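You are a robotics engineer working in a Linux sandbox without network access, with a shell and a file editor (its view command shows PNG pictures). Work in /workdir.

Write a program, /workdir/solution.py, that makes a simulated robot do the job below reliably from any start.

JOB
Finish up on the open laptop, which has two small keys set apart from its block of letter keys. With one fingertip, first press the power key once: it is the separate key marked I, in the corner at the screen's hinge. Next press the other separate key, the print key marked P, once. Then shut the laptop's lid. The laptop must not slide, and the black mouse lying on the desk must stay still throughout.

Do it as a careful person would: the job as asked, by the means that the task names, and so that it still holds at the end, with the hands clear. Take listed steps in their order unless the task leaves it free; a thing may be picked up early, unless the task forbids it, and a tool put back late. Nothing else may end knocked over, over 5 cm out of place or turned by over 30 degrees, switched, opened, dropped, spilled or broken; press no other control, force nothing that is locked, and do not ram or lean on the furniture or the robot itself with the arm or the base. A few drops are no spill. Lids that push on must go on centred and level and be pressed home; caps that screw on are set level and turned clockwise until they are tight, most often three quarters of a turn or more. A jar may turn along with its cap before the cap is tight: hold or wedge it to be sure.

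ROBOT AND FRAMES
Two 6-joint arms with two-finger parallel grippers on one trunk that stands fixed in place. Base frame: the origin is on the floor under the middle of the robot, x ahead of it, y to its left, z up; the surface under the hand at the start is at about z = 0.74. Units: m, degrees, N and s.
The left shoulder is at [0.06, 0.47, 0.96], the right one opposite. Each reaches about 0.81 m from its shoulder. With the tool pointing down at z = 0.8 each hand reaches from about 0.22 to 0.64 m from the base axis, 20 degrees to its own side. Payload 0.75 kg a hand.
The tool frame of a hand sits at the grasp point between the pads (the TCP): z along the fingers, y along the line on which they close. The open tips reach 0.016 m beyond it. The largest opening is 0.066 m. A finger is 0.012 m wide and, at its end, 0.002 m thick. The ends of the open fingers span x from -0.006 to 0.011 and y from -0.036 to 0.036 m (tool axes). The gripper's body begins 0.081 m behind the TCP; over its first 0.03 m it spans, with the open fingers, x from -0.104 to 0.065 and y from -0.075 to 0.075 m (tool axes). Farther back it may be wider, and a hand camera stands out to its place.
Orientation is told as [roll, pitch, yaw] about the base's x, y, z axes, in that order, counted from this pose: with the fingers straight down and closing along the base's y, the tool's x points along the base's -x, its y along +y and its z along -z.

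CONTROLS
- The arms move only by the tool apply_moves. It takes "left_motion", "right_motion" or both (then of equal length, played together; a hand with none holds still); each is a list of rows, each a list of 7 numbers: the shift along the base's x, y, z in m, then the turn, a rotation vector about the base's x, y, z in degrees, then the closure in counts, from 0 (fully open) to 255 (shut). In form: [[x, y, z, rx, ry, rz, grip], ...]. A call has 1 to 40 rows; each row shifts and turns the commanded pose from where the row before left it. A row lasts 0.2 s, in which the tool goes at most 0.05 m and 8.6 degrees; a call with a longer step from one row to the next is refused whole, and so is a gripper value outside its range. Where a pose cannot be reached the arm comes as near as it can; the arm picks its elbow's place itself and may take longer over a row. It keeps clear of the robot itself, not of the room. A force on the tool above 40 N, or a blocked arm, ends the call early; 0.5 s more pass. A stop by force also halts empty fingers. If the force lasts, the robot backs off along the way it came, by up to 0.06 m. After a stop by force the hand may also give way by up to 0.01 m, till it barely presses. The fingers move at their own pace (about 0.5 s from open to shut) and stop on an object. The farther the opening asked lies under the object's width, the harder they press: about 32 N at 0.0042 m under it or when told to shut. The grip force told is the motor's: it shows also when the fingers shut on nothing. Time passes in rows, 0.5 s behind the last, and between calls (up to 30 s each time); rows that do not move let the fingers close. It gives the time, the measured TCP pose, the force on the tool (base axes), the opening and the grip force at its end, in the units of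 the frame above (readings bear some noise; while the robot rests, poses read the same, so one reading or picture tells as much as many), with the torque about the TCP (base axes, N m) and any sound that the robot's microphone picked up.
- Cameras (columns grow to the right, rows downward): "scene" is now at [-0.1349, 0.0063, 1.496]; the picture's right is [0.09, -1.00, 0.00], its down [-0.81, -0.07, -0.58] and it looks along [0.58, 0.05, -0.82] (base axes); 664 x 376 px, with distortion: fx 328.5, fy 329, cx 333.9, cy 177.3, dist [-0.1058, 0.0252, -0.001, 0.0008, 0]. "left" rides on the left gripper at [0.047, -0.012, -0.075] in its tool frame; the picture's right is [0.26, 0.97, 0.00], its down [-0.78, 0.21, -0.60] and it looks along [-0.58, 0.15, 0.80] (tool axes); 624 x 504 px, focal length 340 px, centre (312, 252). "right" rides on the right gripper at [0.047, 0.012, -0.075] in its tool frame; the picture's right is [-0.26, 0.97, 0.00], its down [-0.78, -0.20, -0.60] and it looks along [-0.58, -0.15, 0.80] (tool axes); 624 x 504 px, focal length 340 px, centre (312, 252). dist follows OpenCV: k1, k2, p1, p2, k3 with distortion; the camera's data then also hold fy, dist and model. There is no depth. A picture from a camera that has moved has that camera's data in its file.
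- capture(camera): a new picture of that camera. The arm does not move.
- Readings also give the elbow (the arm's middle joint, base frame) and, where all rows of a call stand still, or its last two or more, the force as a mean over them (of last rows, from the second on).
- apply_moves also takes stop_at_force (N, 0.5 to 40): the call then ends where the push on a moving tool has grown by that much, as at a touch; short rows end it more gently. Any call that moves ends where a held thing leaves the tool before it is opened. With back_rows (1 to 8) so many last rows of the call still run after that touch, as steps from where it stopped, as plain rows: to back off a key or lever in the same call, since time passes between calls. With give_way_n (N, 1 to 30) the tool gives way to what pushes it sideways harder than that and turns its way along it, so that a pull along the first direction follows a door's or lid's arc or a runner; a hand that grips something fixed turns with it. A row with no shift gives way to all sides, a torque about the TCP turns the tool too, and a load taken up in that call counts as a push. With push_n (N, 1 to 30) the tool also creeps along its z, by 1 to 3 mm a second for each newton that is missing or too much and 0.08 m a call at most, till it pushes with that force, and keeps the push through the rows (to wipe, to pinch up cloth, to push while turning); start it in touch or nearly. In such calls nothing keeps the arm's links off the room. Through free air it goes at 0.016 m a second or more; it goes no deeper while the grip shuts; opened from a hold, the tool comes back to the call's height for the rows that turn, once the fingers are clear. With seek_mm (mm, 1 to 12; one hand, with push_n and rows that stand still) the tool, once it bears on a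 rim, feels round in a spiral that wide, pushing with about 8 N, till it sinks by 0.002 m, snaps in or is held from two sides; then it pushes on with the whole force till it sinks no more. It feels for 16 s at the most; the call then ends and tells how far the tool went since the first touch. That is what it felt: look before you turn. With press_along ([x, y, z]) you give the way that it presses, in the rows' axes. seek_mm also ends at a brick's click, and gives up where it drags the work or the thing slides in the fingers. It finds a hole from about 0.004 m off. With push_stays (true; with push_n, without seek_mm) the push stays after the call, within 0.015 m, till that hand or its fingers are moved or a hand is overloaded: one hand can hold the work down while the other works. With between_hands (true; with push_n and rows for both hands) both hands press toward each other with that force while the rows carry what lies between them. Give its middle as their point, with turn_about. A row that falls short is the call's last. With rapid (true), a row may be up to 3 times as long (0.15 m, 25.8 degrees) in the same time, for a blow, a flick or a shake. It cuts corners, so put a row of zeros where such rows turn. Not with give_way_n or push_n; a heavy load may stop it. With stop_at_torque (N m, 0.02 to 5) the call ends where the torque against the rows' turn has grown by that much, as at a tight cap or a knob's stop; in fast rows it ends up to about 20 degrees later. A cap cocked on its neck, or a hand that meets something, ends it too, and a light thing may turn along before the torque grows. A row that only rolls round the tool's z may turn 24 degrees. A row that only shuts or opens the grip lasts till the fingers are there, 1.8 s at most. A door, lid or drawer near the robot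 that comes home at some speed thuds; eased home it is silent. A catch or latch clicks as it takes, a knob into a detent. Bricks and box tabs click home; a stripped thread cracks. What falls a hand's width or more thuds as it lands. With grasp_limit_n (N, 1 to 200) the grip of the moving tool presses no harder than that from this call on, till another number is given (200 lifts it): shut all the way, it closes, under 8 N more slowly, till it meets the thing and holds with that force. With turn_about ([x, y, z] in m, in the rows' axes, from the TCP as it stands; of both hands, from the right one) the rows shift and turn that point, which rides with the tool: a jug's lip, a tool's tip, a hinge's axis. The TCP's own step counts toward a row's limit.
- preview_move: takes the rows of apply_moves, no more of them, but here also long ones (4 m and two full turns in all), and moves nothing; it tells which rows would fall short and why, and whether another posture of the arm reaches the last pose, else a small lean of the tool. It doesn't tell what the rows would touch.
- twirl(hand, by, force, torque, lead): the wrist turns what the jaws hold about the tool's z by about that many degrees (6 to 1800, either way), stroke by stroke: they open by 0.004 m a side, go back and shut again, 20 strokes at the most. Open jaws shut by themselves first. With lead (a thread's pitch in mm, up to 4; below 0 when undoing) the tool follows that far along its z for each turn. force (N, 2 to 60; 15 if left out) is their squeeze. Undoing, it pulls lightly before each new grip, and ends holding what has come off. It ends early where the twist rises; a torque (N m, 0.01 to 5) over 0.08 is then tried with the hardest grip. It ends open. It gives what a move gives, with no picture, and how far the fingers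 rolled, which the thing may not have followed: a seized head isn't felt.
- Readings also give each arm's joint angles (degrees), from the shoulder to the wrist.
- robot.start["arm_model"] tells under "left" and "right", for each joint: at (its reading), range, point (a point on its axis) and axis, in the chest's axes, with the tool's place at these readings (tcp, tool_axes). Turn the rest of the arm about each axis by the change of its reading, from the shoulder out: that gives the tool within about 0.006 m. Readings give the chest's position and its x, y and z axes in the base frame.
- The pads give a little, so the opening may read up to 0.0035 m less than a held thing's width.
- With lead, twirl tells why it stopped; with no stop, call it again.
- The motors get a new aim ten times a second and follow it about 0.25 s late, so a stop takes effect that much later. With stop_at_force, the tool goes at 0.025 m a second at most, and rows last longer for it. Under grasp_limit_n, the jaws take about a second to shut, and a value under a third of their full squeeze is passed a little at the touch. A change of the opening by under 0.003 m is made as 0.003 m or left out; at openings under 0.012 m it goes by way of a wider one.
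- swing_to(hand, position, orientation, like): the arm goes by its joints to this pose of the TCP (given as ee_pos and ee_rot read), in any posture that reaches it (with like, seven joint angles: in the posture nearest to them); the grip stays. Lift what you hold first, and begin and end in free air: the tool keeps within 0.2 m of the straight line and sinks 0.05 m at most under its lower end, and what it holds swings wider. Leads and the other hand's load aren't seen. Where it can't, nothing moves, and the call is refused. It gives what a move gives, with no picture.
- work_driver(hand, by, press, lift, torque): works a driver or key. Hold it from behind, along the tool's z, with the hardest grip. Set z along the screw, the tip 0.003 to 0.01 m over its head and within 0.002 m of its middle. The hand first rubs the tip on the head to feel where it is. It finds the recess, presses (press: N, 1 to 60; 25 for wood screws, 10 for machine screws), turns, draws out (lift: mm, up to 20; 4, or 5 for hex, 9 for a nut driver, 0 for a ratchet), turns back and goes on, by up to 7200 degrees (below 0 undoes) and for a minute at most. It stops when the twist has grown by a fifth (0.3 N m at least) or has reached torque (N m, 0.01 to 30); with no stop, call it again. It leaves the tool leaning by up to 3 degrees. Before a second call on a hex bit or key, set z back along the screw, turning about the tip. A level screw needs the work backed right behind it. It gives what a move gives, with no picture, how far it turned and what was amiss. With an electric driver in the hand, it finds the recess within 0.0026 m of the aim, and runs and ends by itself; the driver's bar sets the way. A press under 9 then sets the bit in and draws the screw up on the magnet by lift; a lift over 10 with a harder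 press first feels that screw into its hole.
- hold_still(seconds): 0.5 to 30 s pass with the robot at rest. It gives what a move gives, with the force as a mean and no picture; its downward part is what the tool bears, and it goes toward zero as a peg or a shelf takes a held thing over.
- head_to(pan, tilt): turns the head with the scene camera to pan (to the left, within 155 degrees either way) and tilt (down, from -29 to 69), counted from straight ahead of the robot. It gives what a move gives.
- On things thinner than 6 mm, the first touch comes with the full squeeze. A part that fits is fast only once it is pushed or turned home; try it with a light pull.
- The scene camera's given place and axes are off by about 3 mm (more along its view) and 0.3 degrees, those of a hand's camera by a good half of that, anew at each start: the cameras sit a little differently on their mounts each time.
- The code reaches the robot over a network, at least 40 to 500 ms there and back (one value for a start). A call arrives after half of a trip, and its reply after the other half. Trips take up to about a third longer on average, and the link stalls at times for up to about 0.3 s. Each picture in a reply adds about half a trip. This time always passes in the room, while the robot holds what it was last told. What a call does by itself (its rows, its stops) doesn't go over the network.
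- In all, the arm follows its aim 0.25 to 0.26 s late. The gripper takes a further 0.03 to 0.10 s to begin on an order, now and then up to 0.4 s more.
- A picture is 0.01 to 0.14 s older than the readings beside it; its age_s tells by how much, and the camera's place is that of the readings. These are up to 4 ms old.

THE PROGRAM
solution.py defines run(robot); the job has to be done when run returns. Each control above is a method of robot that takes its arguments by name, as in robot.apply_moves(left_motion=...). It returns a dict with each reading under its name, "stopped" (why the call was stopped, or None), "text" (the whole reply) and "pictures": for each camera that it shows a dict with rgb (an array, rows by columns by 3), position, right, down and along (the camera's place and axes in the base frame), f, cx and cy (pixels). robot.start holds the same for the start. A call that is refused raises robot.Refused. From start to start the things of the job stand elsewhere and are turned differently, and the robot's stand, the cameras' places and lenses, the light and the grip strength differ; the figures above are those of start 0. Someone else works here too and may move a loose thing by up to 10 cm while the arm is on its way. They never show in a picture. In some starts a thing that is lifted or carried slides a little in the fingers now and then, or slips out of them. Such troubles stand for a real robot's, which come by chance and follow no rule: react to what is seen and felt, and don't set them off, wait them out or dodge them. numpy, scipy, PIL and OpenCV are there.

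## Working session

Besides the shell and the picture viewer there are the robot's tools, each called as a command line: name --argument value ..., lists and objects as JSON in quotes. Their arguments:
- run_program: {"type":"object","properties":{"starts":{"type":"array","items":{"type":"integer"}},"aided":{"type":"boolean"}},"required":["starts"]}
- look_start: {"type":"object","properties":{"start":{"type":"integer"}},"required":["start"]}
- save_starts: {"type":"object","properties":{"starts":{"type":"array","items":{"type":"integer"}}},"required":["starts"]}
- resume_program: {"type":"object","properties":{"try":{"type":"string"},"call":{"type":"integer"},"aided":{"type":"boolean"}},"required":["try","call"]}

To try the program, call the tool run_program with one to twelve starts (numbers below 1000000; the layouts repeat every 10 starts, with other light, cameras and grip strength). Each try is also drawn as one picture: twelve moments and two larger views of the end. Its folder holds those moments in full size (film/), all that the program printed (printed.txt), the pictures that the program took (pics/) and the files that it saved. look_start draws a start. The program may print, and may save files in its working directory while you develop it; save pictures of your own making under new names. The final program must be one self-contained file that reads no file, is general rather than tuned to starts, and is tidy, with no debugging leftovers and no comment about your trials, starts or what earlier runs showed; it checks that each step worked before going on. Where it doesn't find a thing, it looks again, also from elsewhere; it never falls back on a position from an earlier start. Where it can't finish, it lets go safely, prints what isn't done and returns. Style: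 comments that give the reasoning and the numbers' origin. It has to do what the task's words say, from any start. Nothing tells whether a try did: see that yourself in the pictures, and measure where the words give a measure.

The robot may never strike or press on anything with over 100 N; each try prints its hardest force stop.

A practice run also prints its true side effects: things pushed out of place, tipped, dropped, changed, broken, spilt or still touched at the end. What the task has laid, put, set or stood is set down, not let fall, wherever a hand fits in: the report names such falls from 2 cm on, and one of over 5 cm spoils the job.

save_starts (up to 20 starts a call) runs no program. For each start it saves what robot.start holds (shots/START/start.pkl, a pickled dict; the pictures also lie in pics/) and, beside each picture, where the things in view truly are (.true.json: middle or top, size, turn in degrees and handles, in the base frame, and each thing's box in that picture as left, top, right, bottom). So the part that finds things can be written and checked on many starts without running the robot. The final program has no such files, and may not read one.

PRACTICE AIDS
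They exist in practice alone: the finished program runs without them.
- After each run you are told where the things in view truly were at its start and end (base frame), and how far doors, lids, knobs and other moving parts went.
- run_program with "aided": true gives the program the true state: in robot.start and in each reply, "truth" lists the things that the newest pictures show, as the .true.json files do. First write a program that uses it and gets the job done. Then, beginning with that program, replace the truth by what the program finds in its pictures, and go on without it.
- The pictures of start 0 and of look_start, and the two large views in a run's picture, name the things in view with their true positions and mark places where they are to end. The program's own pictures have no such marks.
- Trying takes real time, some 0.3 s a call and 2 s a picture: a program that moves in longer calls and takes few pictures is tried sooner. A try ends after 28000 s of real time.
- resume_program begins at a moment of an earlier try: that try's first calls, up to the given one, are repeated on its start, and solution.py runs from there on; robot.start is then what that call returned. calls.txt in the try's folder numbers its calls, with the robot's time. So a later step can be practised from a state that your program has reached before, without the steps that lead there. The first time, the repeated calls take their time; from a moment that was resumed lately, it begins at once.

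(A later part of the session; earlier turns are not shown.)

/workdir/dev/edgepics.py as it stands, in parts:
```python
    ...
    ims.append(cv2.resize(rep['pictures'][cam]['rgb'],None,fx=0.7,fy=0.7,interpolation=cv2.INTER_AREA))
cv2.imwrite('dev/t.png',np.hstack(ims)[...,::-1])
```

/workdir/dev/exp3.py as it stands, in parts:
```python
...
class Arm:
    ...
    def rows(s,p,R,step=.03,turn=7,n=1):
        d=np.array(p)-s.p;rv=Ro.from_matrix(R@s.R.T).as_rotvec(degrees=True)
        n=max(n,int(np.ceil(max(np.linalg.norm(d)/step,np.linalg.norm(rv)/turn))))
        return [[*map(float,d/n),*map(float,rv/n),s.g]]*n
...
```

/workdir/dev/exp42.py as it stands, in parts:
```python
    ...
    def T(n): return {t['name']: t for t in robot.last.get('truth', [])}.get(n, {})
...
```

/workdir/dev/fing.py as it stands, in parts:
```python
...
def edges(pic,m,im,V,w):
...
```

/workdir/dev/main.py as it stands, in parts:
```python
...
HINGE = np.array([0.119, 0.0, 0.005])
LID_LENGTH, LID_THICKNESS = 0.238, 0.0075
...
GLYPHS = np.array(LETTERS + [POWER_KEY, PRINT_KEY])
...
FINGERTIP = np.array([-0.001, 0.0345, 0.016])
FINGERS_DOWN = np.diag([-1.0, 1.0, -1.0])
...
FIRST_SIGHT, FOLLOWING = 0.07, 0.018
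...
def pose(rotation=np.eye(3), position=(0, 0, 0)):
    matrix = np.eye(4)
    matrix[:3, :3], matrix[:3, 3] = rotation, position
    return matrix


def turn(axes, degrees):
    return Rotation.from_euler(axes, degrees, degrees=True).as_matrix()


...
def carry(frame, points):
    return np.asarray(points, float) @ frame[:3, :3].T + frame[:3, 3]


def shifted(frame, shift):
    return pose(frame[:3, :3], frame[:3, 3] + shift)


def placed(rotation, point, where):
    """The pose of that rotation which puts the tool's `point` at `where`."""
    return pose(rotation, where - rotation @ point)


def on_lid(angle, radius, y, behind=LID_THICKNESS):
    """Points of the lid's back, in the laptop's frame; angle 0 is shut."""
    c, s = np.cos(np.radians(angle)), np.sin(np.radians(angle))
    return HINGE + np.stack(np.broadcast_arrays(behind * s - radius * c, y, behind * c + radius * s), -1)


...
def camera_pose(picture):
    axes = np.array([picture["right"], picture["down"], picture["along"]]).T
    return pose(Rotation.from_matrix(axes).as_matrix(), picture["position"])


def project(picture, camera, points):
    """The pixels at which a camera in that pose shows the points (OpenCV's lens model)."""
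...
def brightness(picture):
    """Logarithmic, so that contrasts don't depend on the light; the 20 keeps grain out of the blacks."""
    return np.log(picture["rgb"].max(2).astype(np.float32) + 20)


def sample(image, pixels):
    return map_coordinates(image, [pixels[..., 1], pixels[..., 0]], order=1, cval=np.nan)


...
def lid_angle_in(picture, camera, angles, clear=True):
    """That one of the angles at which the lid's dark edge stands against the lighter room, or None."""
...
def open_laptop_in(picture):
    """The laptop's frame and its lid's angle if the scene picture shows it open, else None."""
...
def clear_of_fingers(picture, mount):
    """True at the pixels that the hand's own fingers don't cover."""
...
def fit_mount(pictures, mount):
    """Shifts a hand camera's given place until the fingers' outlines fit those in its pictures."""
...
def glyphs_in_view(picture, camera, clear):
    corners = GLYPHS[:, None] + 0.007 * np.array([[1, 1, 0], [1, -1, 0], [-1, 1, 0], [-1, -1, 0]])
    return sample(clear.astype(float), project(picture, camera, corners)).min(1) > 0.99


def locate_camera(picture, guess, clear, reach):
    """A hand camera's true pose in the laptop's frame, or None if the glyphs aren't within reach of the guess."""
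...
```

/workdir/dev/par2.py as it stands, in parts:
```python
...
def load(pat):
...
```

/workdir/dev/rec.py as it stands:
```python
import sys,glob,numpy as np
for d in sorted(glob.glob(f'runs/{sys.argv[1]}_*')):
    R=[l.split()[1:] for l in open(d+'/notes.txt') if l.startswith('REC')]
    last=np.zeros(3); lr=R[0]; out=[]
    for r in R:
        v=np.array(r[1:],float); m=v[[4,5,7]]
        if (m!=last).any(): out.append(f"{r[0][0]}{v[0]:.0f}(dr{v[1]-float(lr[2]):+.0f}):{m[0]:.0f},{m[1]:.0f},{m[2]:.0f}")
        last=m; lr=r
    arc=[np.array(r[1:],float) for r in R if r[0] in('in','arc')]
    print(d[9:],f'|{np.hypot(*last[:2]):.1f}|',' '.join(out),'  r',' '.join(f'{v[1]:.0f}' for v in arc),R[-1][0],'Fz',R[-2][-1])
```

run_program --starts '[50,51,52,53,54,55,58,59]' --aided true

```text
start 50: the program ran to its end; ended at 51 s after 36 calls; force stops 0; side effects: none; picture: runs/042_start50/film.png
truly, at the start (base frame, m): laptop power key middle [0.472, -0.07, 0.759], slid to -0.0 (shut 0.0, open 0.003); laptop print key middle [0.41, -0.07, 0.759], slid to -0.0 (shut 0.0, open 0.003); laptop lid middle [0.524, 0.08, 0.88], turned to 100.2 degrees (shut 0.0, open 105.0); mouse middle [0.397, -0.207, 0.76], turned 130.0 degrees; laptop middle [0.38, 0.08, 0.751], turned -90.0 degrees; desk mat middle [0.38, 0.0, 0.741], turned -90.0 degrees; laptop cord middle [0.513, 0.225, 0.745]
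truly, at the end (base frame, m): laptop lid middle [0.379, 0.08, 0.767], turned to -0.0 degrees (shut 0.0, open 105.0); mouse middle [0.396, -0.208, 0.76], turned 130.0 degrees; laptop middle [0.379, 0.08, 0.751], turned -90.0 degrees; desk mat middle [0.379, 0.0, 0.741], turned -90.0 degrees; laptop cord middle [0.513, 0.225, 0.745]; pattern sheet middle [0.46, -0.015, 0.74], its own corners [[0.562, -0.093, 0.74], [0.568, 0.055, 0.74], [0.358, 0.063, 0.74], [0.353, -0.085, 0.74]], 100% lying open; printer output tray middle [0.42, 0.555, 0.761], slid to 0.075 (shut 0.0, open 0.085); laptop plug middle [0.7, 0.2, 0.761], turned 0.0 degrees; brush water cup middle [0.515, -0.365, 0.781], turned 0.0 degrees
truly, parts that move: laptop power key slides from 0 (shut) to 3 (open) mm: -0 at the start, -0 to -0 on the way, -0 at the end; laptop print key slides from 0 (shut) to 3 (open) mm: -0 at the start, -0 to -0 on the way, -0 at the end; laptop lid turns from 0 (shut) to 105 (open) degrees: 100.2 at the start, -0 to 100.2 on the way, -0 at the end; scanner lid turns from 0 (shut) to 70 (open) degrees: -0 at the start, -0 to -0 on the way, -0 at the end; printer output tray slides from 0 (shut) to 85 (open) mm: 75 at the start, 75 to 75 on the way, 75 at the end; card reader cancel key slides from 0 (shut) to 3 (open) mm: -0 at the start, -0 to -0 on the way, -0 at the end

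start 51: the program ran to its end; ended at 59 s after 35 calls; force stops 0; side effects: none; picture: runs/042_start51/film.png
truly, at the start (base frame, m): laptop power key middle [0.472, -0.07, 0.759], slid to -0.0 (shut 0.0, open 0.003); laptop print key middle [0.41, -0.07, 0.759], slid to -0.0 (shut 0.0, open 0.003); laptop lid middle [0.524, 0.08, 0.88], turned to 100.2 degrees (shut 0.0, open 105.0); mouse middle [0.467, -0.17, 0.76], turned 19.0 degrees; laptop middle [0.38, 0.08, 0.751], turned -90.0 degrees; desk mat middle [0.38, 0.0, 0.741], turned -90.0 degrees
truly, at the end (base frame, m): laptop lid middle [0.379, 0.08, 0.767], turned to -0.0 degrees (shut 0.0, open 105.0); mouse middle [0.467, -0.17, 0.76], turned 19.0 degrees; laptop middle [0.379, 0.08, 0.751], turned -90.0 degrees; desk mat middle [0.379, 0.0, 0.741], turned -90.0 degrees; laptop cord middle [0.513, 0.225, 0.745]; pattern sheet middle [0.46, -0.015, 0.74], its own corners [[0.562, -0.093, 0.74], [0.568, 0.055, 0.74], [0.358, 0.063, 0.74], [0.352, -0.085, 0.74]], 100% lying open; printer output tray middle [0.42, 0.555, 0.761], slid to 0.075 (shut 0.0, open 0.085); laptop plug middle [0.7, 0.2, 0.761], turned 0.0 degrees; brush water cup middle [0.515, -0.365, 0.781], turned 0.0 degrees; newspaper middle [0.56, 0.52, 0.896], its own corners [[0.436, 0.712, 0.896], [0.429, 0.332, 0.896], [0.684, 0.328, 0.897], [0.691, 0.708, 0.897]], 100% lying open
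truly, parts that move: laptop power key slides from 0 (shut) to 3 (open) mm: -0 at the start, -0 to -0 on the way, -0 at the end; laptop print key slides from 0 (shut) to 3 (open) mm: -0 at the start, -0 to -0 on the way, -0 at the end; laptop lid turns from 0 (shut) to 105 (open) degrees: 100.2 at the start, -0 to 100.2 on the way, -0 at the end; scanner lid turns from 0 (shut) to 70 (open) degrees: -0 at the start, -0 to -0 on the way, -0 at the end; printer output tray slides from 0 (shut) to 85 (open) mm: 75 at the start, 75 to 75 on the way, 75 at the end; card reader cancel key slides from 0 (shut) to 3 (open) mm: -0 at the start, -0 to -0 on the way, -0 at the end

start 52: the program ran to its end; ended at 63 s after 35 calls; force stops 0; side effects: none; picture: runs/042_start52/film.png
truly, at the start (base frame, m): laptop power key middle [0.472, -0.12, 0.759], slid to -0.0 (shut 0.0, open 0.003); laptop print key middle [0.41, -0.12, 0.759], slid to -0.0 (shut 0.0, open 0.003); laptop lid middle [0.524, 0.03, 0.88], turned to 100.2 degrees (shut 0.0, open 105.0); mouse middle [0.464, -0.258, 0.76], turned -166.0 degrees; laptop middle [0.38, 0.03, 0.751], turned -90.0 degrees; desk mat middle [0.38, -0.05, 0.741], turned -90.0 degrees; laptop cord middle [0.513, 0.175, 0.745]
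truly, at the end (base frame, m): laptop lid middle [0.378, 0.029, 0.767], turned to -0.0 degrees (shut 0.0, open 105.0); mouse middle [0.461, -0.263, 0.76], turned -167.0 degrees; laptop middle [0.378, 0.029, 0.751], turned -90.0 degrees; desk mat middle [0.378, -0.051, 0.741], turned -90.0 degrees; laptop cord middle [0.513, 0.175, 0.745]; pattern sheet middle [0.46, -0.065, 0.74], its own corners [[0.562, -0.143, 0.74], [0.568, 0.005, 0.74], [0.358, 0.013, 0.74], [0.352, -0.135, 0.74]], 100% lying open; printer output tray middle [0.42, 0.505, 0.761], slid to 0.075 (shut 0.0, open 0.085); laptop plug middle [0.7, 0.15, 0.761], turned 0.0 degrees
truly, parts that move: laptop power key slides from 0 (shut) to 3 (open) mm: -0 at the start, -0 to -0 on the way, -0 at the end; laptop print key slides from 0 (shut) to 3 (open) mm: -0 at the start, -0 to -0 on the way, -0 at the end; laptop lid turns from 0 (shut) to 105 (open) degrees: 100.2 at the start, -0 to 101.5 on the way, -0 at the end; scanner lid turns from 0 (shut) to 70 (open) degrees: -0 at the start, -0 to -0 on the way, -0 at the end; printer output tray slides from 0 (shut) to 85 (open) mm: 75 at the start, 75 to 75 on the way, 75 at the end; card reader cancel key slides from 0 (shut) to 3 (open) mm: -0 at the start, -0 to -0 on the way, -0 at the end; card reader seven key slides from 0 (shut) to 3 (open) mm: -0 at the start, -0 to -0 on the way, -0 at the end; card reader four key slides from 0 (shut) to 3 (open) mm: -0 at the start, -0 to -0 on the way, -0 at the end

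start 53: the program ran to its end; ended at 57 s after 38 calls; force stops 0; side effects: none; picture: runs/042_start53/film.png
truly, at the start (base frame, m): laptop power key middle [0.472, -0.07, 0.759], slid to -0.0 (shut 0.0, open 0.003); laptop print key middle [0.41, -0.07, 0.759], slid to -0.0 (shut 0.0, open 0.003); laptop lid middle [0.524, 0.08, 0.88], turned to 100.1 degrees (shut 0.0, open 105.0); mouse middle [0.319, -0.184, 0.76], turned 131.0 degrees; desk mat middle [0.38, 0.0, 0.741], turned -90.0 degrees; laptop middle [0.38, 0.08, 0.751], turned -90.0 degrees
truly, at the end (base frame, m): laptop lid middle [0.378, 0.08, 0.767], turned to -0.0 degrees (shut 0.0, open 105.0); mouse middle [0.319, -0.186, 0.76], turned 130.0 degrees; laptop middle [0.378, 0.08, 0.751], turned -90.0 degrees; desk mat middle [0.379, 0.0, 0.741], turned -90.0 degrees; laptop cord middle [0.513, 0.225, 0.745]; pattern sheet middle [0.46, -0.015, 0.74], its own corners [[0.562, -0.093, 0.74], [0.567, 0.055, 0.74], [0.358, 0.063, 0.74], [0.352, -0.085, 0.74]], 100% lying open; printer output tray middle [0.42, 0.555, 0.761], slid to 0.075 (shut 0.0, open 0.085); laptop plug middle [0.7, 0.2, 0.761], turned 0.0 degrees; brush water cup middle [0.515, -0.365, 0.781], turned 0.0 degrees; newspaper middle [0.56, 0.52, 0.896], its own corners [[0.436, 0.712, 0.896], [0.429, 0.332, 0.896], [0.684, 0.328, 0.897], [0.691, 0.708, 0.897]], 100% lying open; gift box lid middle [0.31, -0.59, 0.764], turned -82.0 degrees
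truly, parts that move: laptop power key slides from 0 (shut) to 3 (open) mm: -0 at the start, -0 to -0 on the way, -0 at the end; laptop print key slides from 0 (shut) to 3 (open) mm: -0 at the start, -0 to -0 on the way, -0 at the end; laptop lid turns from 0 (shut) to 105 (open) degrees: 100.1 at the start, -0 to 100.1 on the way, -0 at the end; scanner lid turns from 0 (shut) to 70 (open) degrees: -0 at the start, -0 to -0 on the way, -0 at the end; printer output tray slides from 0 (shut) to 85 (open) mm: 75 at the start, 75 to 75 on the way, 75 at the end

start 54: the program ran to its end; ended at 59 s after 40 calls; force stops 0; side effects: none; picture: runs/042_start54/film.png
truly, at the start (base frame, m): laptop power key middle [0.522, -0.07, 0.759], slid to -0.0 (shut 0.0, open 0.003); laptop print key middle [0.46, -0.07, 0.759], slid to -0.0 (shut 0.0, open 0.003); laptop lid middle [0.574, 0.08, 0.88], turned to 100.2 degrees (shut 0.0, open 105.0); mouse middle [0.501, -0.194, 0.76], turned 63.0 degrees; laptop middle [0.43, 0.08, 0.751], turned -90.0 degrees; desk mat middle [0.43, 0.0, 0.741], turned -90.0 degrees
truly, at the end (base frame, m): laptop lid middle [0.431, 0.079, 0.767], turned to -0.0 degrees (shut 0.0, open 105.0); mouse middle [0.503, -0.194, 0.76], turned 64.0 degrees; laptop middle [0.431, 0.079, 0.751], turned -90.0 degrees; desk mat middle [0.431, 0.0, 0.741], turned -90.0 degrees; laptop cord middle [0.563, 0.225, 0.745]; pattern sheet middle [0.51, -0.015, 0.74], its own corners [[0.612, -0.093, 0.74], [0.618, 0.055, 0.74], [0.408, 0.063, 0.74], [0.402, -0.085, 0.74]], 100% lying open; printer output tray middle [0.47, 0.555, 0.761], slid to 0.075 (shut 0.0, open 0.085); laptop plug middle [0.75, 0.2, 0.761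], turned 0.0 degrees; newspaper middle [0.61, 0.52, 0.896], its own corners [[0.486, 0.712, 0.896], [0.479, 0.332, 0.896], [0.734, 0.328, 0.897], [0.741, 0.708, 0.897]], 100% lying open; scanner lid middle [0.624, 0.524, 0.89], turned to -0.0 degrees (shut 0.0, open 70.0)
truly, parts that move: laptop power key slides from 0 (shut) to 3 (open) mm: -0 at the start, -0 to -0 on the way, -0 at the end; laptop print key slides from 0 (shut) to 3 (open) mm: -0 at the start, -0 to -0 on the way, -0 at the end; laptop lid turns from 0 (shut) to 105 (open) degrees: 100.2 at the start, -0 to 100.2 on the way, -0 at the end; scanner lid turns from 0 (shut) to 70 (open) degrees: -0 at the start, -0 to -0 on the way, -0 at the end; printer output tray slides from 0 (shut) to 85 (open) mm: 75 at the start, 75 to 75 on the way, 75 at the end

start 55: the program ran to its end; ended at 55 s after 35 calls; force stops 0; side effects: none; picture: runs/042_start55/film.png
truly, at the start (base frame, m): laptop power key middle [0.472, -0.07, 0.759], slid to -0.0 (shut 0.0, open 0.003); laptop print key middle [0.41, -0.07, 0.759], slid to -0.0 (shut 0.0, open 0.003); laptop lid middle [0.524, 0.08, 0.88], turned to 100.1 degrees (shut 0.0, open 105.0); mouse middle [0.334, -0.213, 0.76], turned 178.0 degrees; desk mat middle [0.38, 0.0, 0.741], turned -90.0 degrees; laptop middle [0.38, 0.08, 0.751], turned -90.0 degrees
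truly, at the end (base frame, m): laptop lid middle [0.378, 0.08, 0.767], turned to -0.0 degrees (shut 0.0, open 105.0); mouse middle [0.333, -0.213, 0.76], turned 177.0 degrees; laptop middle [0.378, 0.08, 0.751], turned -90.0 degrees; desk mat middle [0.379, 0.0, 0.741], turned -90.0 degrees; laptop cord middle [0.513, 0.225, 0.745]; pattern sheet middle [0.46, -0.015, 0.74], its own corners [[0.562, -0.093, 0.74], [0.568, 0.055, 0.74], [0.358, 0.063, 0.74], [0.352, -0.085, 0.74]], 100% lying open; printer output tray middle [0.42, 0.555, 0.761], slid to 0.075 (shut 0.0, open 0.085); laptop plug middle [0.7, 0.2, 0.761], turned 0.0 degrees; brush water cup middle [0.515, -0.365, 0.781], turned 0.0 degrees; newspaper middle [0.56, 0.52, 0.896], its own corners [[0.436, 0.712, 0.896], [0.429, 0.332, 0.896], [0.684, 0.328, 0.897], [0.691, 0.708, 0.897]], 100% lying open; scanner lid middle [0.574, 0.524, 0.89], turned to -0.0 degrees (shut 0.0, open 70.0)
truly, parts that move: laptop power key slides from 0 (shut) to 3 (open) mm: -0 at the start, -0 to -0 on the way, -0 at the end; laptop print key slides from 0 (shut) to 3 (open) mm: -0 at the start, -0 to -0 on the way, -0 at the end; laptop lid turns from 0 (shut) to 105 (open) degrees: 100.1 at the start, -0 to 100.1 on the way, -0 at the end; scanner lid turns from 0 (shut) to 70 (open) degrees: -0 at the start, -0 to -0 on the way, -0 at the end; printer output tray slides from 0 (shut) to 85 (open) mm: 75 at the start, 75 to 75 on the way, 75 at the end

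start 58: the program ran to its end; ended at 47 s after 33 calls; force stops 1, the hardest at 40 N; side effects: none; picture: runs/042_start58/film.png
truly, at the start (base frame, m): laptop power key middle [0.472, -0.02, 0.759], slid to -0.0 (shut 0.0, open 0.003); laptop print key middle [0.41, -0.02, 0.759], slid to -0.0 (shut 0.0, open 0.003); laptop lid middle [0.524, 0.13, 0.88], turned to 100.2 degrees (shut 0.0, open 105.0); mouse middle [0.335, -0.16, 0.76], turned -152.0 degrees; desk mat middle [0.38, 0.05, 0.741], turned -90.0 degrees; laptop middle [0.38, 0.13, 0.751], turned -90.0 degrees
truly, at the end (base frame, m): laptop lid middle [0.378, 0.13, 0.767], turned to -0.0 degrees (shut 0.0, open 105.0); mouse middle [0.334, -0.161, 0.76], turned -153.0 degrees; laptop middle [0.378, 0.13, 0.751], turned -90.0 degrees; desk mat middle [0.379, 0.049, 0.741], turned -90.0 degrees; laptop cord middle [0.512, 0.275, 0.745]; pattern sheet middle [0.46, 0.035, 0.74], its own corners [[0.562, -0.043, 0.74], [0.568, 0.105, 0.74], [0.358, 0.113, 0.74], [0.352, -0.035, 0.74]], 100% lying open; printer output tray middle [0.42, 0.605, 0.761], slid to 0.075 (shut 0.0, open 0.085); gift box lid middle [0.31, -0.54, 0.764], turned -82.0 degrees; laptop plug middle [0.7, 0.25, 0.761], turned 0.0 degrees; brush water cup middle [0.515, -0.315, 0.781], turned 0.0 degrees; gift box middle [0.31, -0.54, 0.754], turned -82.0 degrees
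truly, parts that move: laptop power key slides from 0 (shut) to 3 (open) mm: -0 at the start, -0 to -0 on the way, -0 at the end; laptop print key slides from 0 (shut) to 3 (open) mm: -0 at the start, -0 to -0 on the way, -0 at the end; laptop lid turns from 0 (shut) to 105 (open) degrees: 100.2 at the start, -0 to 100.2 on the way, -0 at the end; scanner lid turns from 0 (shut) to 70 (open) degrees: -0 at the start, -0 to -0 on the way, -0 at the end; printer output tray slides from 0 (shut) to 85 (open) mm: 75 at the start, 75 to 75 on the way, 75 at the end

start 59: the program ran to its end; ended at 53 s after 35 calls; force stops 0; side effects: none; picture: runs/042_start59/film.png
truly, at the start (base frame, m): laptop power key middle [0.472, -0.07, 0.759], slid to -0.0 (shut 0.0, open 0.003); laptop print key middle [0.41, -0.07, 0.759], slid to -0.0 (shut 0.0, open 0.003); laptop lid middle [0.524, 0.08, 0.88], turned to 100.2 degrees (shut 0.0, open 105.0); mouse middle [0.482, -0.222, 0.76], turned -8.0 degrees; laptop middle [0.38, 0.08, 0.751], turned -90.0 degrees; desk mat middle [0.38, 0.0, 0.741], turned -90.0 degrees
truly, at the end (base frame, m): laptop lid middle [0.378, 0.08, 0.767], turned to -0.0 degrees (shut 0.0, open 105.0); mouse middle [0.482, -0.222, 0.76], turned -8.0 degrees; laptop middle [0.379, 0.08, 0.751], turned -90.0 degrees; desk mat middle [0.379, 0.0, 0.741], turned -90.0 degrees; laptop cord middle [0.513, 0.225, 0.745]; pattern sheet middle [0.46, -0.015, 0.74], its own corners [[0.562, -0.093, 0.74], [0.568, 0.055, 0.74], [0.358, 0.063, 0.74], [0.352, -0.085, 0.74]], 100% lying open; printer output tray middle [0.42, 0.555, 0.761], slid to 0.075 (shut 0.0, open 0.085); laptop plug middle [0.7, 0.2, 0.761], turned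 0.0 degrees; brush water cup middle [0.515, -0.365, 0.781], turned 0.0 degrees; newspaper middle [0.56, 0.52, 0.896], its own corners [[0.436, 0.712, 0.896], [0.429, 0.332, 0.896], [0.684, 0.328, 0.897], [0.691, 0.708, 0.897]], 100% lying open
truly, parts that move: laptop power key slides from 0 (shut) to 3 (open) mm: -0 at the start, -0 to -0 on the way, -0 at the end; laptop print key slides from 0 (shut) to 3 (open) mm: -0 at the start, -0 to -0 on the way, -0 at the end; laptop lid turns from 0 (shut) to 105 (open) degrees: 100.2 at the start, -0 to 100.2 on the way, -0 at the end; scanner lid turns from 0 (shut) to 70 (open) degrees: -0 at the start, -0 to -0 on the way, -0 at the end; printer output tray slides from 0 (shut) to 85 (open) mm: 75 at the start, 75 to 75 on the way, 75 at the end
```

```bash
cd /workdir; python dev/rec.py 042
```

```text
start50 |1.4| a78(dr-2):-1,-2,0 a57(dr-2):-1,-1,0   r 223 194 193 191 187 185 183 181 179 181 179 178 178 177 lift Fz 13.30
start51 |0.0|    r 223 193 191 188 184 181 178 175 175 177 174 173 173 173 lift Fz 17.00
start52 |5.8| i101(dr+0):0,-1,0 a102(dr-21):-3,-4,-1 a88(dr-4):-4,-4,-1 a47(dr-2):-4,-5,-1 l-0(dr+13):-3,-5,-1   r 219 198 195 191 188 183 179 176 174 176 174 171 169 169 lift Fz 12.20
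start53 |2.0| a79(dr+0):-1,0,0 a58(dr-2):-1,-2,-1 a31(dr-3):1,-2,-1 a21(dr-1):0,-2,-1 a10(dr-0):1,-2,-1 l-0(dr+10):0,-2,-1   r 221 193 192 192 192 192 193 190 190 192 190 189 189 lift Fz 14.60
start54 |2.0| a49(dr-1):1,0,0 a42(dr+2):1,1,1 e6(dr-0):1,0,1 e5(dr-0):2,0,1   r 208 194 192 192 192 191 193 193 192 195 193 192 190 lift Fz 15.30
start55 |1.0| a78(dr-1):-1,0,0 a67(dr-2):0,0,0 a38(dr+2):-1,0,0 a28(dr-5):0,0,0 l-0(dr+12):-1,0,-1   r 218 193 192 190 188 187 185 183 183 185 181 181 181 lift Fz 16.20
start58 |1.4| a53(dr-2):-1,-1,0 s-0(dr+1):-1,-1,-1   r 219 194 190 188 185 182 179 177 175 177 173 172 171 stop Fz 17.70
start59 |0.0|    r 225 192 191 187 185 182 179 177 175 179 175 174 174 174 lift Fz 19.90
```

```bash
cd /workdir; cat > dev/edges.py <<'E'
import sys,pickle,glob,types
sys.path.insert(0,'dev')
from main import *
def cases(pats):
    for r in sorted(sum((glob.glob(f'runs/{p}*') for p in pats),[])):
        L=pickle.load(open(r+'/log.pkl','rb'))
        for i in range(2,len(L)):
            if L[i-2][0]=='scene' and L[i-1][0]==L[i][0]=='left':
                sc=L[i-2][1]['pictures']['scene']; a,b=L[i-1][1],L[i][1]
                lid=[t for t in L[i-2][1]['truth'] if t['name']=='laptop lid'][0]['now']
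                yield r,i,sc,a['pictures']['left'],b['pictures']['left'],a['reading'],b['reading'],lid
def read(rep): return pose(turn("xyz", rep["left_ee_rot"]) @ FINGERS_DOWN, rep["left_ee_pos"])
if __name__=='__main__':
    out=[]
    for r,i,sc,pa,pb,ra,rb,lid in cases(sys.argv[1:]):
        laptop,ang=open_laptop_in(sc)
        mount=inv(read(ra))@camera_pose(pa)
        cam=locate_camera(pa,inv(laptop)@camera_pose(pa),clear_of_fingers(pa,mount),FIRST_SIGHT)
        corr=cam@inv(camera_pose(pa))
        out.append(dict(r=r,i=i,pa=pa,pb=pb,laptop=laptop,ang=ang,lid=lid,mount=mount,cam_a=cam,cam_b=corr@camera_pose(pb)))
    pickle.dump(out,open('dev/edges.pkl','wb')); print(len(out))
E
python dev/edges.py 032 038 040 041 042
cat > dev/e2.py <<'E'
import sys,pickle; sys.path.insert(0,'dev')
from main import *
C=pickle.load(open('dev/edges.pkl','rb')); ims=[]
for c in C:
    if not any(c['r'].endswith(a) for a in sys.argv[1:]): continue
    p=c['pb']; im=p['rgb'].copy(); cam=c['cam_b']; clear=clear_of_fingers(p,c['mount'])
    a=lid_angle_in(p,cam,c['ang']+np.arange(-8,8,0.2),clear)
    for ang,col in ((c['lid'],(0,255,0)),(a,(255,0,0))):
        if ang is None: continue
        for y,q in zip(np.linspace(-.17,.17,35),project(p,cam,on_lid(ang,LID_LENGTH,np.linspace(-.17,.17,35)))): cv2.circle(im,tuple(q.round().astype(int)),4 if abs(y-0.1)<1e-3 else 2,col,-1)
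    for q in project(p,cam,GLYPHS): cv2.circle(im,tuple(q.round().astype(int)),2,(255,255,0),-1)
    cv2.putText(im,f"{c['r'][5:]} {c['lid']} {a and round(a,1)}",(5,490),0,0.8,(255,0,255),2)
    ims.append(cv2.resize(im,None,fx=0.7,fy=0.7,interpolation=cv2.INTER_AREA))
ims=ims[:6]; ims+=[ims[0]*0]*(-len(ims)%3)
cv2.imwrite('dev/t.png',np.vstack([np.hstack(ims[i:i+3]) for i in range(0,len(ims),3)])[...,::-1])
E
python dev/e2.py 042_start52 041_start57 041_start54 032_start48 032_start40 042_start53
```

```text
38
```

View /workdir/dev/t.png

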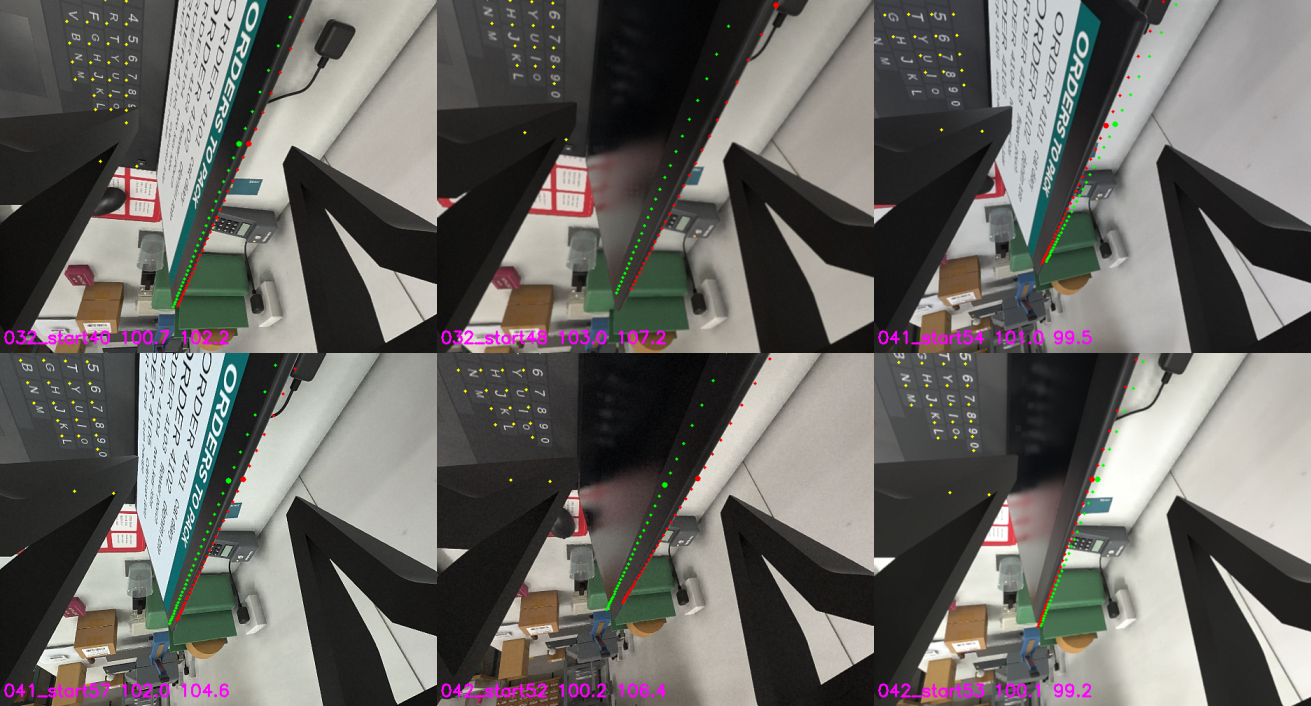

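```bash
cd /workdir; grep -E "FOLLOW|REC|#" runs/042_start52/notes.txt | head -14 | cut -c1-130; ls runs/042_start52/film; cat runs/042_start52/calls.txt | sed -n 5,22p | tr '\n' ';'; python - <<'E'
import cv2,glob,numpy as np
f=sorted(glob.glob('/workdir/runs/042_start52/film/*.png'))
ims=[cv2.imread(x) for x in f[3:7]]
print(ims[0].shape)
cv2.imwrite('/workdir/dev/t.png',cv2.resize(np.vstack([np.hstack(ims[:2]),np.hstack(ims[2:])]),None,fx=0.8,fy=0.8,interpolation=cv2.INTER_AREA))
E
```

```text
#1 tip [ 19.3 145.  312.5] change [-5.1 -5.7  3.5] lid 100.2
FOLLOW angle 99.00 lean 25 left r 308.90 ang 97.86 y 136.86 h 298.50 [-15.5, 8.3, -6.3] lid 100.2
FOLLOW angle 99.00 lean 25 left r 280.36 ang 103.20 y 123.86 h 265.45 [1.7, -0.4, 5.7] lid 100.2
FOLLOW angle 106.80 lean 25 left r 261.88 ang 108.27 y 123.24 h 241.18 [-18.2, 10.6, -5.1] lid 100.2
FOLLOW angle 106.80 lean 25 left r 218.93 ang 119.69 y 104.86 h 182.69 [-17.9, 11.6, -2.6] lid 100.9
REC in 100.90 218.93 119.69 104.86 0.00 -1.00 0.00 0.00 -17.90 11.60 -2.60
REC arc 101.50 198.38 118.52 98.99 -3.00 -4.00 0.00 -1.00 22.70 -13.60 1.30
REC arc 100.30 195.15 113.50 99.32 -3.00 -4.00 0.00 -1.00 23.70 -14.20 -0.50
REC arc 96.30 191.48 108.42 99.23 -3.00 -4.00 0.00 -1.00 23.10 -13.40 -1.40
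REC arc 88.20 187.53 97.91 98.89 -4.00 -4.00 0.00 -1.00 20.50 -11.80 -1.10
REC arc 80.60 182.85 88.07 98.60 -4.00 -4.00 0.00 -1.00 18.20 -11.60 -2.50
REC arc 69.40 178.57 76.74 97.60 -4.00 -4.00 0.00 -1.00 16.40 -11.60 -3.00
REC arc 58.30 175.68 65.35 97.44 -4.00 -4.00 0.00 -1.00 14.50 -11.80 -1.20
REC arc 47.10 173.61 54.13 96.17 -4.00 -5.00 0.00 -1.00 9.10 -9.60 -1.30
00_0s.png
01_7s.png
02_8s.png
03_16s.png
04_21s.png
05_27s.png
06_39s.png
07_45s.png
08_51s.png
09_56s.png
10_61s.png
11_63s.png
5 8.3 s capture;6 12.6 s apply_moves;7 13.1 s capture;8 15.7 s apply_moves;9 17.4 s apply_moves;10 18.0 s capture;11 19.6 s apply_moves;12 20.0 s capture;13 20.7 s capture;14 23.4 s apply_moves;15 25.4 s apply_moves;16 27.4 s apply_moves;17 29.4 s apply_moves;18 31.3 s apply_moves;19 33.3 s apply_moves;20 35.3 s apply_moves;21 37.2 s apply_moves;22 39.3 s apply_moves;(400, 640, 3)
```

View /workdir/dev/t.png

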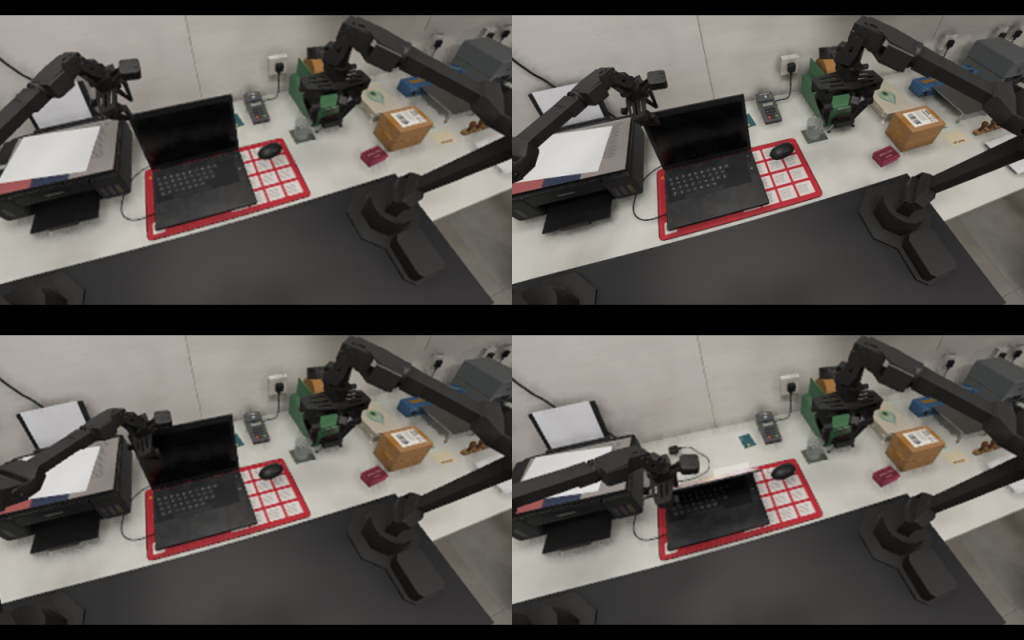

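```bash
cd /workdir; cat > dev/e3.py <<'E'
import sys,pickle,re; sys.path.insert(0,'dev')
from main import *
np.set_printoptions(precision=0,suppress=True,linewidth=200)
C=pickle.load(open('dev/edges.pkl','rb')); tipl=FINGERTIP
last={}
for c in C: last[c['r']]=c
res={k:[] for k in ('now','raw','shift')}
for r,c in last.items():
    P=[]
    for l in open(r+'/notes.txt'):
        w=l.split()
        if l.startswith('REC arc') and '/042' in r: P.append([float(a) for a in w[2:6]])
        elif l.startswith('REC arc') and '/040' in r: P.append([float(w[i]) for i in (3,5,7,9)])
        elif (l.startswith('FOLLOW') or l.startswith('EASE')) and ('/041' in r or '/032' in r):
            g=lambda n: float(w[w.index(n)+1])
            if g('lid')<15 and g('ang')<16 and not (g('lid')<0.1 and l[0]=='F'): P.append([g('lid'),g('r'),g('ang'),g('y')])
    P=np.array([p for p in P if p[0]<72]).reshape(-1,4)
    if not len(P): continue
    est=HINGE+np.stack([-P[:,1]*np.cos(np.radians(P[:,2])),P[:,3],P[:,1]*np.sin(np.radians(P[:,2]))],1)/1e3
    corr=c['cam_a']@inv(camera_pose(c['pa']))
    raw=carry(inv(c['laptop'])@inv(corr),est)
    reada=camera_pose(c['pa'])@inv(c['mount'])
    d=carry(corr@reada,tipl)-carry(inv(c['laptop'])@reada,tipl)
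    n=np.stack([np.sin(np.radians(P[:,0])),0*P[:,0],np.cos(np.radians(P[:,0]))],1)
    err=lambda p:(((p-HINGE)*n).sum(1)-LID_THICKNESS)*1e3
    rot=Rotation.from_matrix((corr@c['laptop'])[:3,:3]).as_rotvec(degrees=True)
    for k,p in (('now',est),('raw',raw),('shift',raw+d)): res[k]+=list(zip(P[:,0],err(p)))
    if len(P)>3: print(r[5:],'rot',rot.round(1).tolist(),'d',d*1e3,'now',err(est),'raw',err(raw),'shift',err(raw+d))
for k,v in res.items():
    v=np.array(v); print(k,[(a,round(v[(v[:,0]>=a)&(v[:,0]<b),1].mean(),1),round(v[(v[:,0]>=a)&(v[:,0]<b),1].std(),1)) for a,b in ((-1,0.1),(0.1,20),(20,50),(50,75))])
E
python dev/e3.py | sed 's/np.float64//g'
```

```text
040_start40 rot [3.4, -0.8, 1.3] d [7. 3. 1.] now [ 6.  4.  2.  1. -1. -3. -5.] raw [-2. -2. -2. -2. -2. -2. -2.] shift [5. 4. 3. 3. 2. 1. 0.]
040_start41 rot [0.9, -2.9, 0.4] d [ 1. -6. -0.] now [ 6.  5.  4.  3.  2. -0. -3.] raw [-2. -2. -2. -1. -1. -1. -1.] shift [-1. -1. -1. -1. -0. -1. -1.]
040_start49 rot [2.0, -2.3, -2.0] d [ 0. -0.  3.] now [ 6.  6.  5.  4.  3.  1. -0.] raw [ 2.  1.  0.  0. -0. -0. -1.] shift [3. 3. 3. 3. 3. 3. 2.]
042_start50 rot [3.0, -1.1, 1.3] d [8. 2. 2.] now [ 6.  5.  4.  2.  1. -1. -2. -2.] raw [-5. -5. -4. -4. -4. -3. -2. -2.] shift [3. 3. 3. 2. 2. 2. 2. 1.]
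042_start51 rot [0.7, -2.9, 0.9] d [-1. -6.  1.] now [ 8.  7.  5.  4.  2.  1. -2. -3.] raw [ 1.  0. -0. -0. -0.  0. -0. -0.] shift [-0. -0. -1. -0.  0.  0.  1.  1.]
042_start52 rot [3.3, -3.7, 1.2] d [-7. -5.  3.] now [15. 14. 14. 10.  7.  4.  0. -2.] raw [12. 10. 11.  7.  6.  4.  2.  1.] shift [6. 6. 8. 5. 5. 4. 4. 4.]
042_start53 rot [1.0, 1.0, 1.7] d [-1.  2. -3.] now [-6. -6. -7. -7. -6. -6. -4.] raw [-2. -2. -3. -2. -2. -2. -1.] shift [-5. -5. -6. -6. -5. -5. -4.]
042_start54 rot [1.5, 2.3, -6.1] d [-3. -0. -0.] now [-7. -7. -6. -6. -5. -3. -1.] raw [5. 4. 3. 3. 2. 1. 0.] shift [ 1.  1.  1.  0. -0. -1. -0.]
042_start55 rot [-1.0, -1.0, 0.0] d [-1. -2.  2.] now [1. 2. 1. 2. 2. 1. 1.] raw [-1. -1. -2. -1. -1. -1. -1.] shift [-2. -1. -1. -0. -0. -0.  0.]
042_start58 rot [-3.1, -2.6, -0.2] d [  1. -14.   2.] now [ 9.  9.  8.  7.  5.  3. -0.] raw [ 0.  0. -0.  0. -1. -1. -2.] shift [2. 2. 2. 2. 2. 2. 0.]
042_start59 rot [1.8, -2.7, -2.1] d [-3. -9.  1.] now [ 6.  5.  4.  3.  1. -0. -2. -3.] raw [3. 2. 2. 2. 1. 1. 1. 0.] shift [1. 1. 0. 0. 0. 1. 1. 0.]
now [(-1, (-2.4), (4.1)), (0.1, (-1.4), (2.5)), (20, (1.8), (4.8)), (50, (4.2), (5.9))]
raw [(-1, (-0.4), (0.9)), (0.1, (-0.3), (1.2)), (20, (0.2), (3.1)), (50, (0.7), (4.1))]
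shift [(-1, (-0.2), (1.5)), (0.1, (0.5), (1.7)), (20, (0.7), (2.9)), (50, (1.2), (2.9))]
```

```bash
cd /workdir; cat > dev/e4.py <<'E'
import sys,pickle,glob; sys.path.insert(0,'dev')
from main import *
np.set_printoptions(precision=1,suppress=True,linewidth=200)
def read(rep): return pose(turn("xyz", rep["right_ee_rot"]) @ FINGERS_DOWN, rep["right_ee_pos"])
A={'rigid':[],'shift':[]}; S=[]
for r in sorted(glob.glob('runs/032*')+glob.glob('runs/041*')):
    L=pickle.load(open(r+'/log.pkl','rb'))
    laptop,ang=open_laptop_in(L[0][1]['pictures']['scene'])
    P=[rep['pictures']['right'] for c,rep in L[1:20]if c=='right']; Rd=[read(rep['reading']) for c,rep in L[1:20] if c=='right']
    m0=inv(Rd[0])@camera_pose(P[0]); mount=fit_mount(P[:5],m0)
    corr=inv(laptop); prev=None; rows={k:[] for k in A}; sh=[]
    for i in range(5,19):
        guess=corr@Rd[i]@mount; clear=clear_of_fingers(P[i],mount); n=glyphs_in_view(P[i],guess,clear).sum()
        cam=locate_camera(P[i],guess,clear,FIRST_SIGHT if i in(5,6,13) else FOLLOWING) if n>=6 else None
        if cam is None:
            for k in A: rows[k].append([np.nan]*3)
            sh.append([np.nan]*4); continue
        tip=carry(cam@inv(mount),FINGERTIP); raw=carry(inv(laptop)@Rd[i],FINGERTIP)
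        rows['rigid'].append(tip-carry(corr@Rd[i],FINGERTIP)); rows['shift'].append(tip-raw-(0 if prev is None else prev))
        prev=tip-raw; corr=cam@inv(Rd[i]@mount); sh.append([*(prev*1e3),n])
    for k in A: A[k].append(np.array(rows[k])*1e3)
    S.append(sh)
for k in A:
    a=np.array(A[k]); print(k,'rms by look'); print(np.sqrt(np.nanmean(a**2,0)).T)
print('glyphs',np.nanmean(np.array(S)[...,3],0),'looks used',np.isfinite(np.array(S)[...,3]).sum(0))
print('mean shift');print(np.nanmean(np.array(S)[...,:3],0).T);print(np.nanstd(np.array(S)[...,:3],0).T)
E
python dev/e4.py 2>&1 | grep -v -i warn
```

```text
rigid rms by look
[[5.7 6.1 3.4 1.1 0.7 0.4 1.3 0.4 5.4 3.1 2.6 0.4 0.5 0.9]
 [6.  4.  1.8 0.7 0.4 0.5 0.6 0.5 2.9 1.7 1.3 0.3 0.4 0.6]
 [4.2 2.7 1.7 0.7 0.5 0.6 0.3 0.9 4.  1.  1.1 0.7 0.6 0.5]]
shift rms by look
[[5.7 1.8 0.7 0.4 0.4 0.3 0.1 0.3 1.3 1.  0.7 0.3 0.4 0.4]
 [6.  1.8 0.8 0.4 0.3 0.4 0.1 0.5 1.6 1.  0.7 0.3 0.3 0.4]
 [4.2 1.5 0.7 0.5 0.5 0.6 0.4 0.9 1.  0.5 0.8 0.6 0.6 0.5]]
glyphs [36.2 33.1 24.1 12.1  8.4  7.5  6.   6.5 36.5 35.1 24.2 20.9 18.8 13.9] looks used [20 20 20 20 20 16  2 11 20 20 20 20 20 20]
mean shift
[[ 0.2  0.1  0.4  0.5  0.3 -0.   0.3  0.5  0.1  0.4  0.6  0.6  0.6  0.3]
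 [ 0.5 -0.6 -0.1  0.1 -0.   0.5  2.6  2.3 -0.9 -0.5 -0.1 -0.  -0.1 -0.3]
 [-2.8 -3.4 -3.1 -2.9 -3.  -2.9 -4.1 -2.1 -3.1 -3.2 -2.9 -2.8 -2.6 -2.5]]
[[ 5.7  5.3  5.   5.   5.   4.7  3.4  4.5  5.7  5.4  5.4  5.5  5.5  5.6]
 [ 6.   6.7  7.1  7.2  7.3  7.2 12.7  7.2  7.4  8.   8.5  8.6  8.7  8.6]
 [ 3.2  2.4  2.   2.1  2.1  1.9  2.4  2.   2.7  2.5  2.2  2.3  2.2  2.1]]
```

```bash
cd /workdir; cat > dev/e5.py <<'E'
import sys,pickle,re; sys.path.insert(0,'dev')
import main; from main import *
C=pickle.load(open('dev/edges.pkl','rb')); E=[]
for c in C:
    ra,rb=(inv(c['laptop'])@camera_pose(c[k])@inv(c['mount']) for k in('pa','pb'))
    true=c['cam_a']@inv(c['mount'])
    tilt=ra[:3,:3].T@true[:3,:3]; shift=carry(true,FINGERTIP)-carry(ra,FINGERTIP)
    c['cam_n']=cam=placed(rb[:3,:3]@tilt,FINGERTIP,carry(rb,FINGERTIP)+shift)@c['mount']
    clear=clear_of_fingers(c['pb'],c['mount'])
    a=lid_angle_in(c['pb'],cam,c['ang']+np.arange(-8,8,0.2),clear)
    o=lid_angle_in(c['pb'],c['cam_b'],c['ang']+np.arange(-8,8,0.2),clear)
    E.append([np.nan if a is None else a-c['lid'],np.nan if o is None else o-c['lid'],c['ang']-c['lid']])
    print(c['r'][5:],np.round(E[-1],1),end=' | ')
print(); print(np.nanmean(E,0),np.nanstd(E,0),np.isnan(E).sum(0))
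pickle.dump(C,open('dev/edges.pkl','wb'))
E
python dev/e5.py
```

```text
032_start40 [ 1.3  1.5 -0.7] | 032_start41 [ 0.3  2.1 -1.1] | 032_start42 [ 1.8  3.4 -0.8] | 032_start43 [-0.3 -0.7 -0.3] | 032_start44 [ 0.8 -1.6 -1.6] | 032_start45 [-0.4  0.2 -1.4] | 032_start46 [-1.4 -2.   0.6] | 032_start47 [ 2.   2.6 -1.4] | 032_start48 [0.8 4.2 0. ] | 032_start49 [ 1.1  1.9 -1.7] | 038_start40 [ 1.3  1.5 -0.7] | 038_start43 [-0.4 -0.8 -0.6] | 038_start46 [-1.4 -2.   0.4] | 038_start49 [ 1.2  1.8 -1.2] | 040_start40 [ 1.7  1.7 -0.7] | 040_start41 [-0.1  1.5 -0.7] | 040_start49 [ 1.   1.8 -1.2] | 041_start50 [ 2.4  2.2 -0.2] | 041_start51 [ 0.8  2.  -1.2] | 041_start52 [ nan  nan -1.4] | 041_start52 [ 4.6  6.4 -1.4] | 041_start52 [ nan  nan -1.4] | 041_start52 [ 4.8  5.4 -1.4] | 041_start53 [-0.3 -0.7 -0.1] | 041_start54 [ 0.7 -1.5 -0.5] | 041_start55 [-0.4  0.  -0.8] | 041_start56 [-1.9 -2.5 -1.5] | 041_start57 [ 2.6  2.6 -1. ] | 041_start58 [-1.6  0.6 -0.6] | 041_start59 [ 1.8  2.4 -0.8] | 042_start50 [ 3.   3.  -0.2] | 042_start51 [ 0.8  2.  -1.2] | 042_start52 [ nan  6.2 -1.2] | 042_start53 [-0.7 -0.9 -0.1] | 042_start54 [ 0.9 -1.3 -0.7] | 042_start55 [-0.4  0.2 -0.6] | 042_start58 [-1.7  0.3 -0.7] | 042_start59 [ 1.6  2.2 -1.2] | 
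[ 0.75142857  1.26944444 -0.82368421] [1.57813116 2.19568003 0.5484112 ] [3 2 0]
```

```bash
cd /workdir; cat > dev/e6.py <<'E'
import sys,pickle,re; sys.path.insert(0,'dev')
from main import *
def score(picture, camera, angles, clear, skew, n):
    ys = np.linspace(-0.16, 0.16, 80)
    trials = angles[:, None, None] + np.linspace(-skew, skew, n)[:, None] * ys / 0.16
    edge, beyond = (project(picture, camera, on_lid(trials + more, LID_LENGTH, ys)) for more in (0, 1))
    across = (edge[..., -1:, ::-1] - edge[..., :1, ::-1]) * [1, -1]
    across = across * ((beyond - edge) * across).sum(-1, keepdims=True)
    across *= 2 / norm(across, axis=-1, keepdims=True)
    image = np.where(clear, brightness(picture), np.nan)
    step = np.tanh(sample(image, edge + across) - sample(image, edge - across))
    s = (np.nansum(step, -1) / np.maximum(np.isfinite(step).sum(-1), 20))
    i,j=np.unravel_index(s.argmax(),s.shape); return s.max(),angles[i],np.linspace(-skew, skew, n)[j]
C=pickle.load(open('dev/edges.pkl','rb')); np.set_printoptions(precision=2,suppress=True,linewidth=200)
R=[];N=[]
for c in C:
    clear=clear_of_fingers(c['pb'],c['mount'])
    s,a,k=score(c['pb'],c['cam_n'],c['ang']+np.arange(-8,8,0.25),clear,6,25); R.append([s,a-c['lid'],k,a-c['lid']+k*0.1/0.16])
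    N.append([score(c['pb'],shifted(c['cam_n'],[dx,0,0]),c['ang']+np.arange(-8,8,0.25),clear,6,25)[0] for dx in(-.09,-.06,.06,.09)])
R=np.array(R);print(R.T);print(R.mean(0),R.std(0));print(np.max(N,0),np.mean(N,0))
E
python dev/e6.py
```

```text
[[ 0.55  0.43  0.48  0.53  0.49  0.52  0.48  0.51  0.46  0.47  0.59  0.56  0.46  0.51  0.57  0.55  0.53  0.51  0.49  0.51  0.52  0.5   0.53  0.49  0.45  0.46  0.49  0.48  0.5   0.49  0.49  0.5
   0.52  0.54  0.45  0.49  0.51  0.52]
 [ 1.3   0.4   1.7  -0.3   0.65 -0.4  -1.4   1.85  0.75  1.05  1.3  -0.35 -1.6   1.3   1.55 -0.2   1.05  2.3   0.8   5.1   5.1   5.1   5.1  -0.1   0.5  -0.55 -2.    2.25 -1.6   1.45  3.05  0.8
   4.55 -0.6   0.8  -0.35 -1.7   1.55]
 [-0.5  -0.5  -1.5   0.    0.    0.    1.   -0.5   0.5  -0.5  -0.5   0.    1.   -0.5  -0.5   0.    0.   -1.5  -1.   -3.   -3.   -3.5  -2.5   0.    0.    0.    1.   -1.5   0.5  -1.   -1.5  -1.
  -3.    0.   -0.5   0.    0.5  -1.5 ]
 [ 0.99  0.09  0.76 -0.3   0.65 -0.4  -0.78  1.54  1.06  0.74  0.99 -0.35 -0.97  0.99  1.24 -0.2   1.05  1.36  0.17  3.22  3.22  2.91  3.54 -0.1   0.5  -0.55 -1.38  1.31 -1.29  0.83  2.11  0.17
   2.67 -0.6   0.49 -0.35 -1.39  0.61]]
[ 0.5   1.06 -0.66  0.65] [0.03 1.93 1.14 1.27]
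[0.09 0.12 0.24 0.26] [0.05 0.1  0.18 0.16]/workdir/dev/e6.py:9: RuntimeWarning: divide by zero encountered in divide
  across *= 2 / norm(across, axis=-1, keepdims=True)
/workdir/dev/e6.py:9: RuntimeWarning: invalid value encountered in multiply
  across *= 2 / norm(across, axis=-1, keepdims=True)
```

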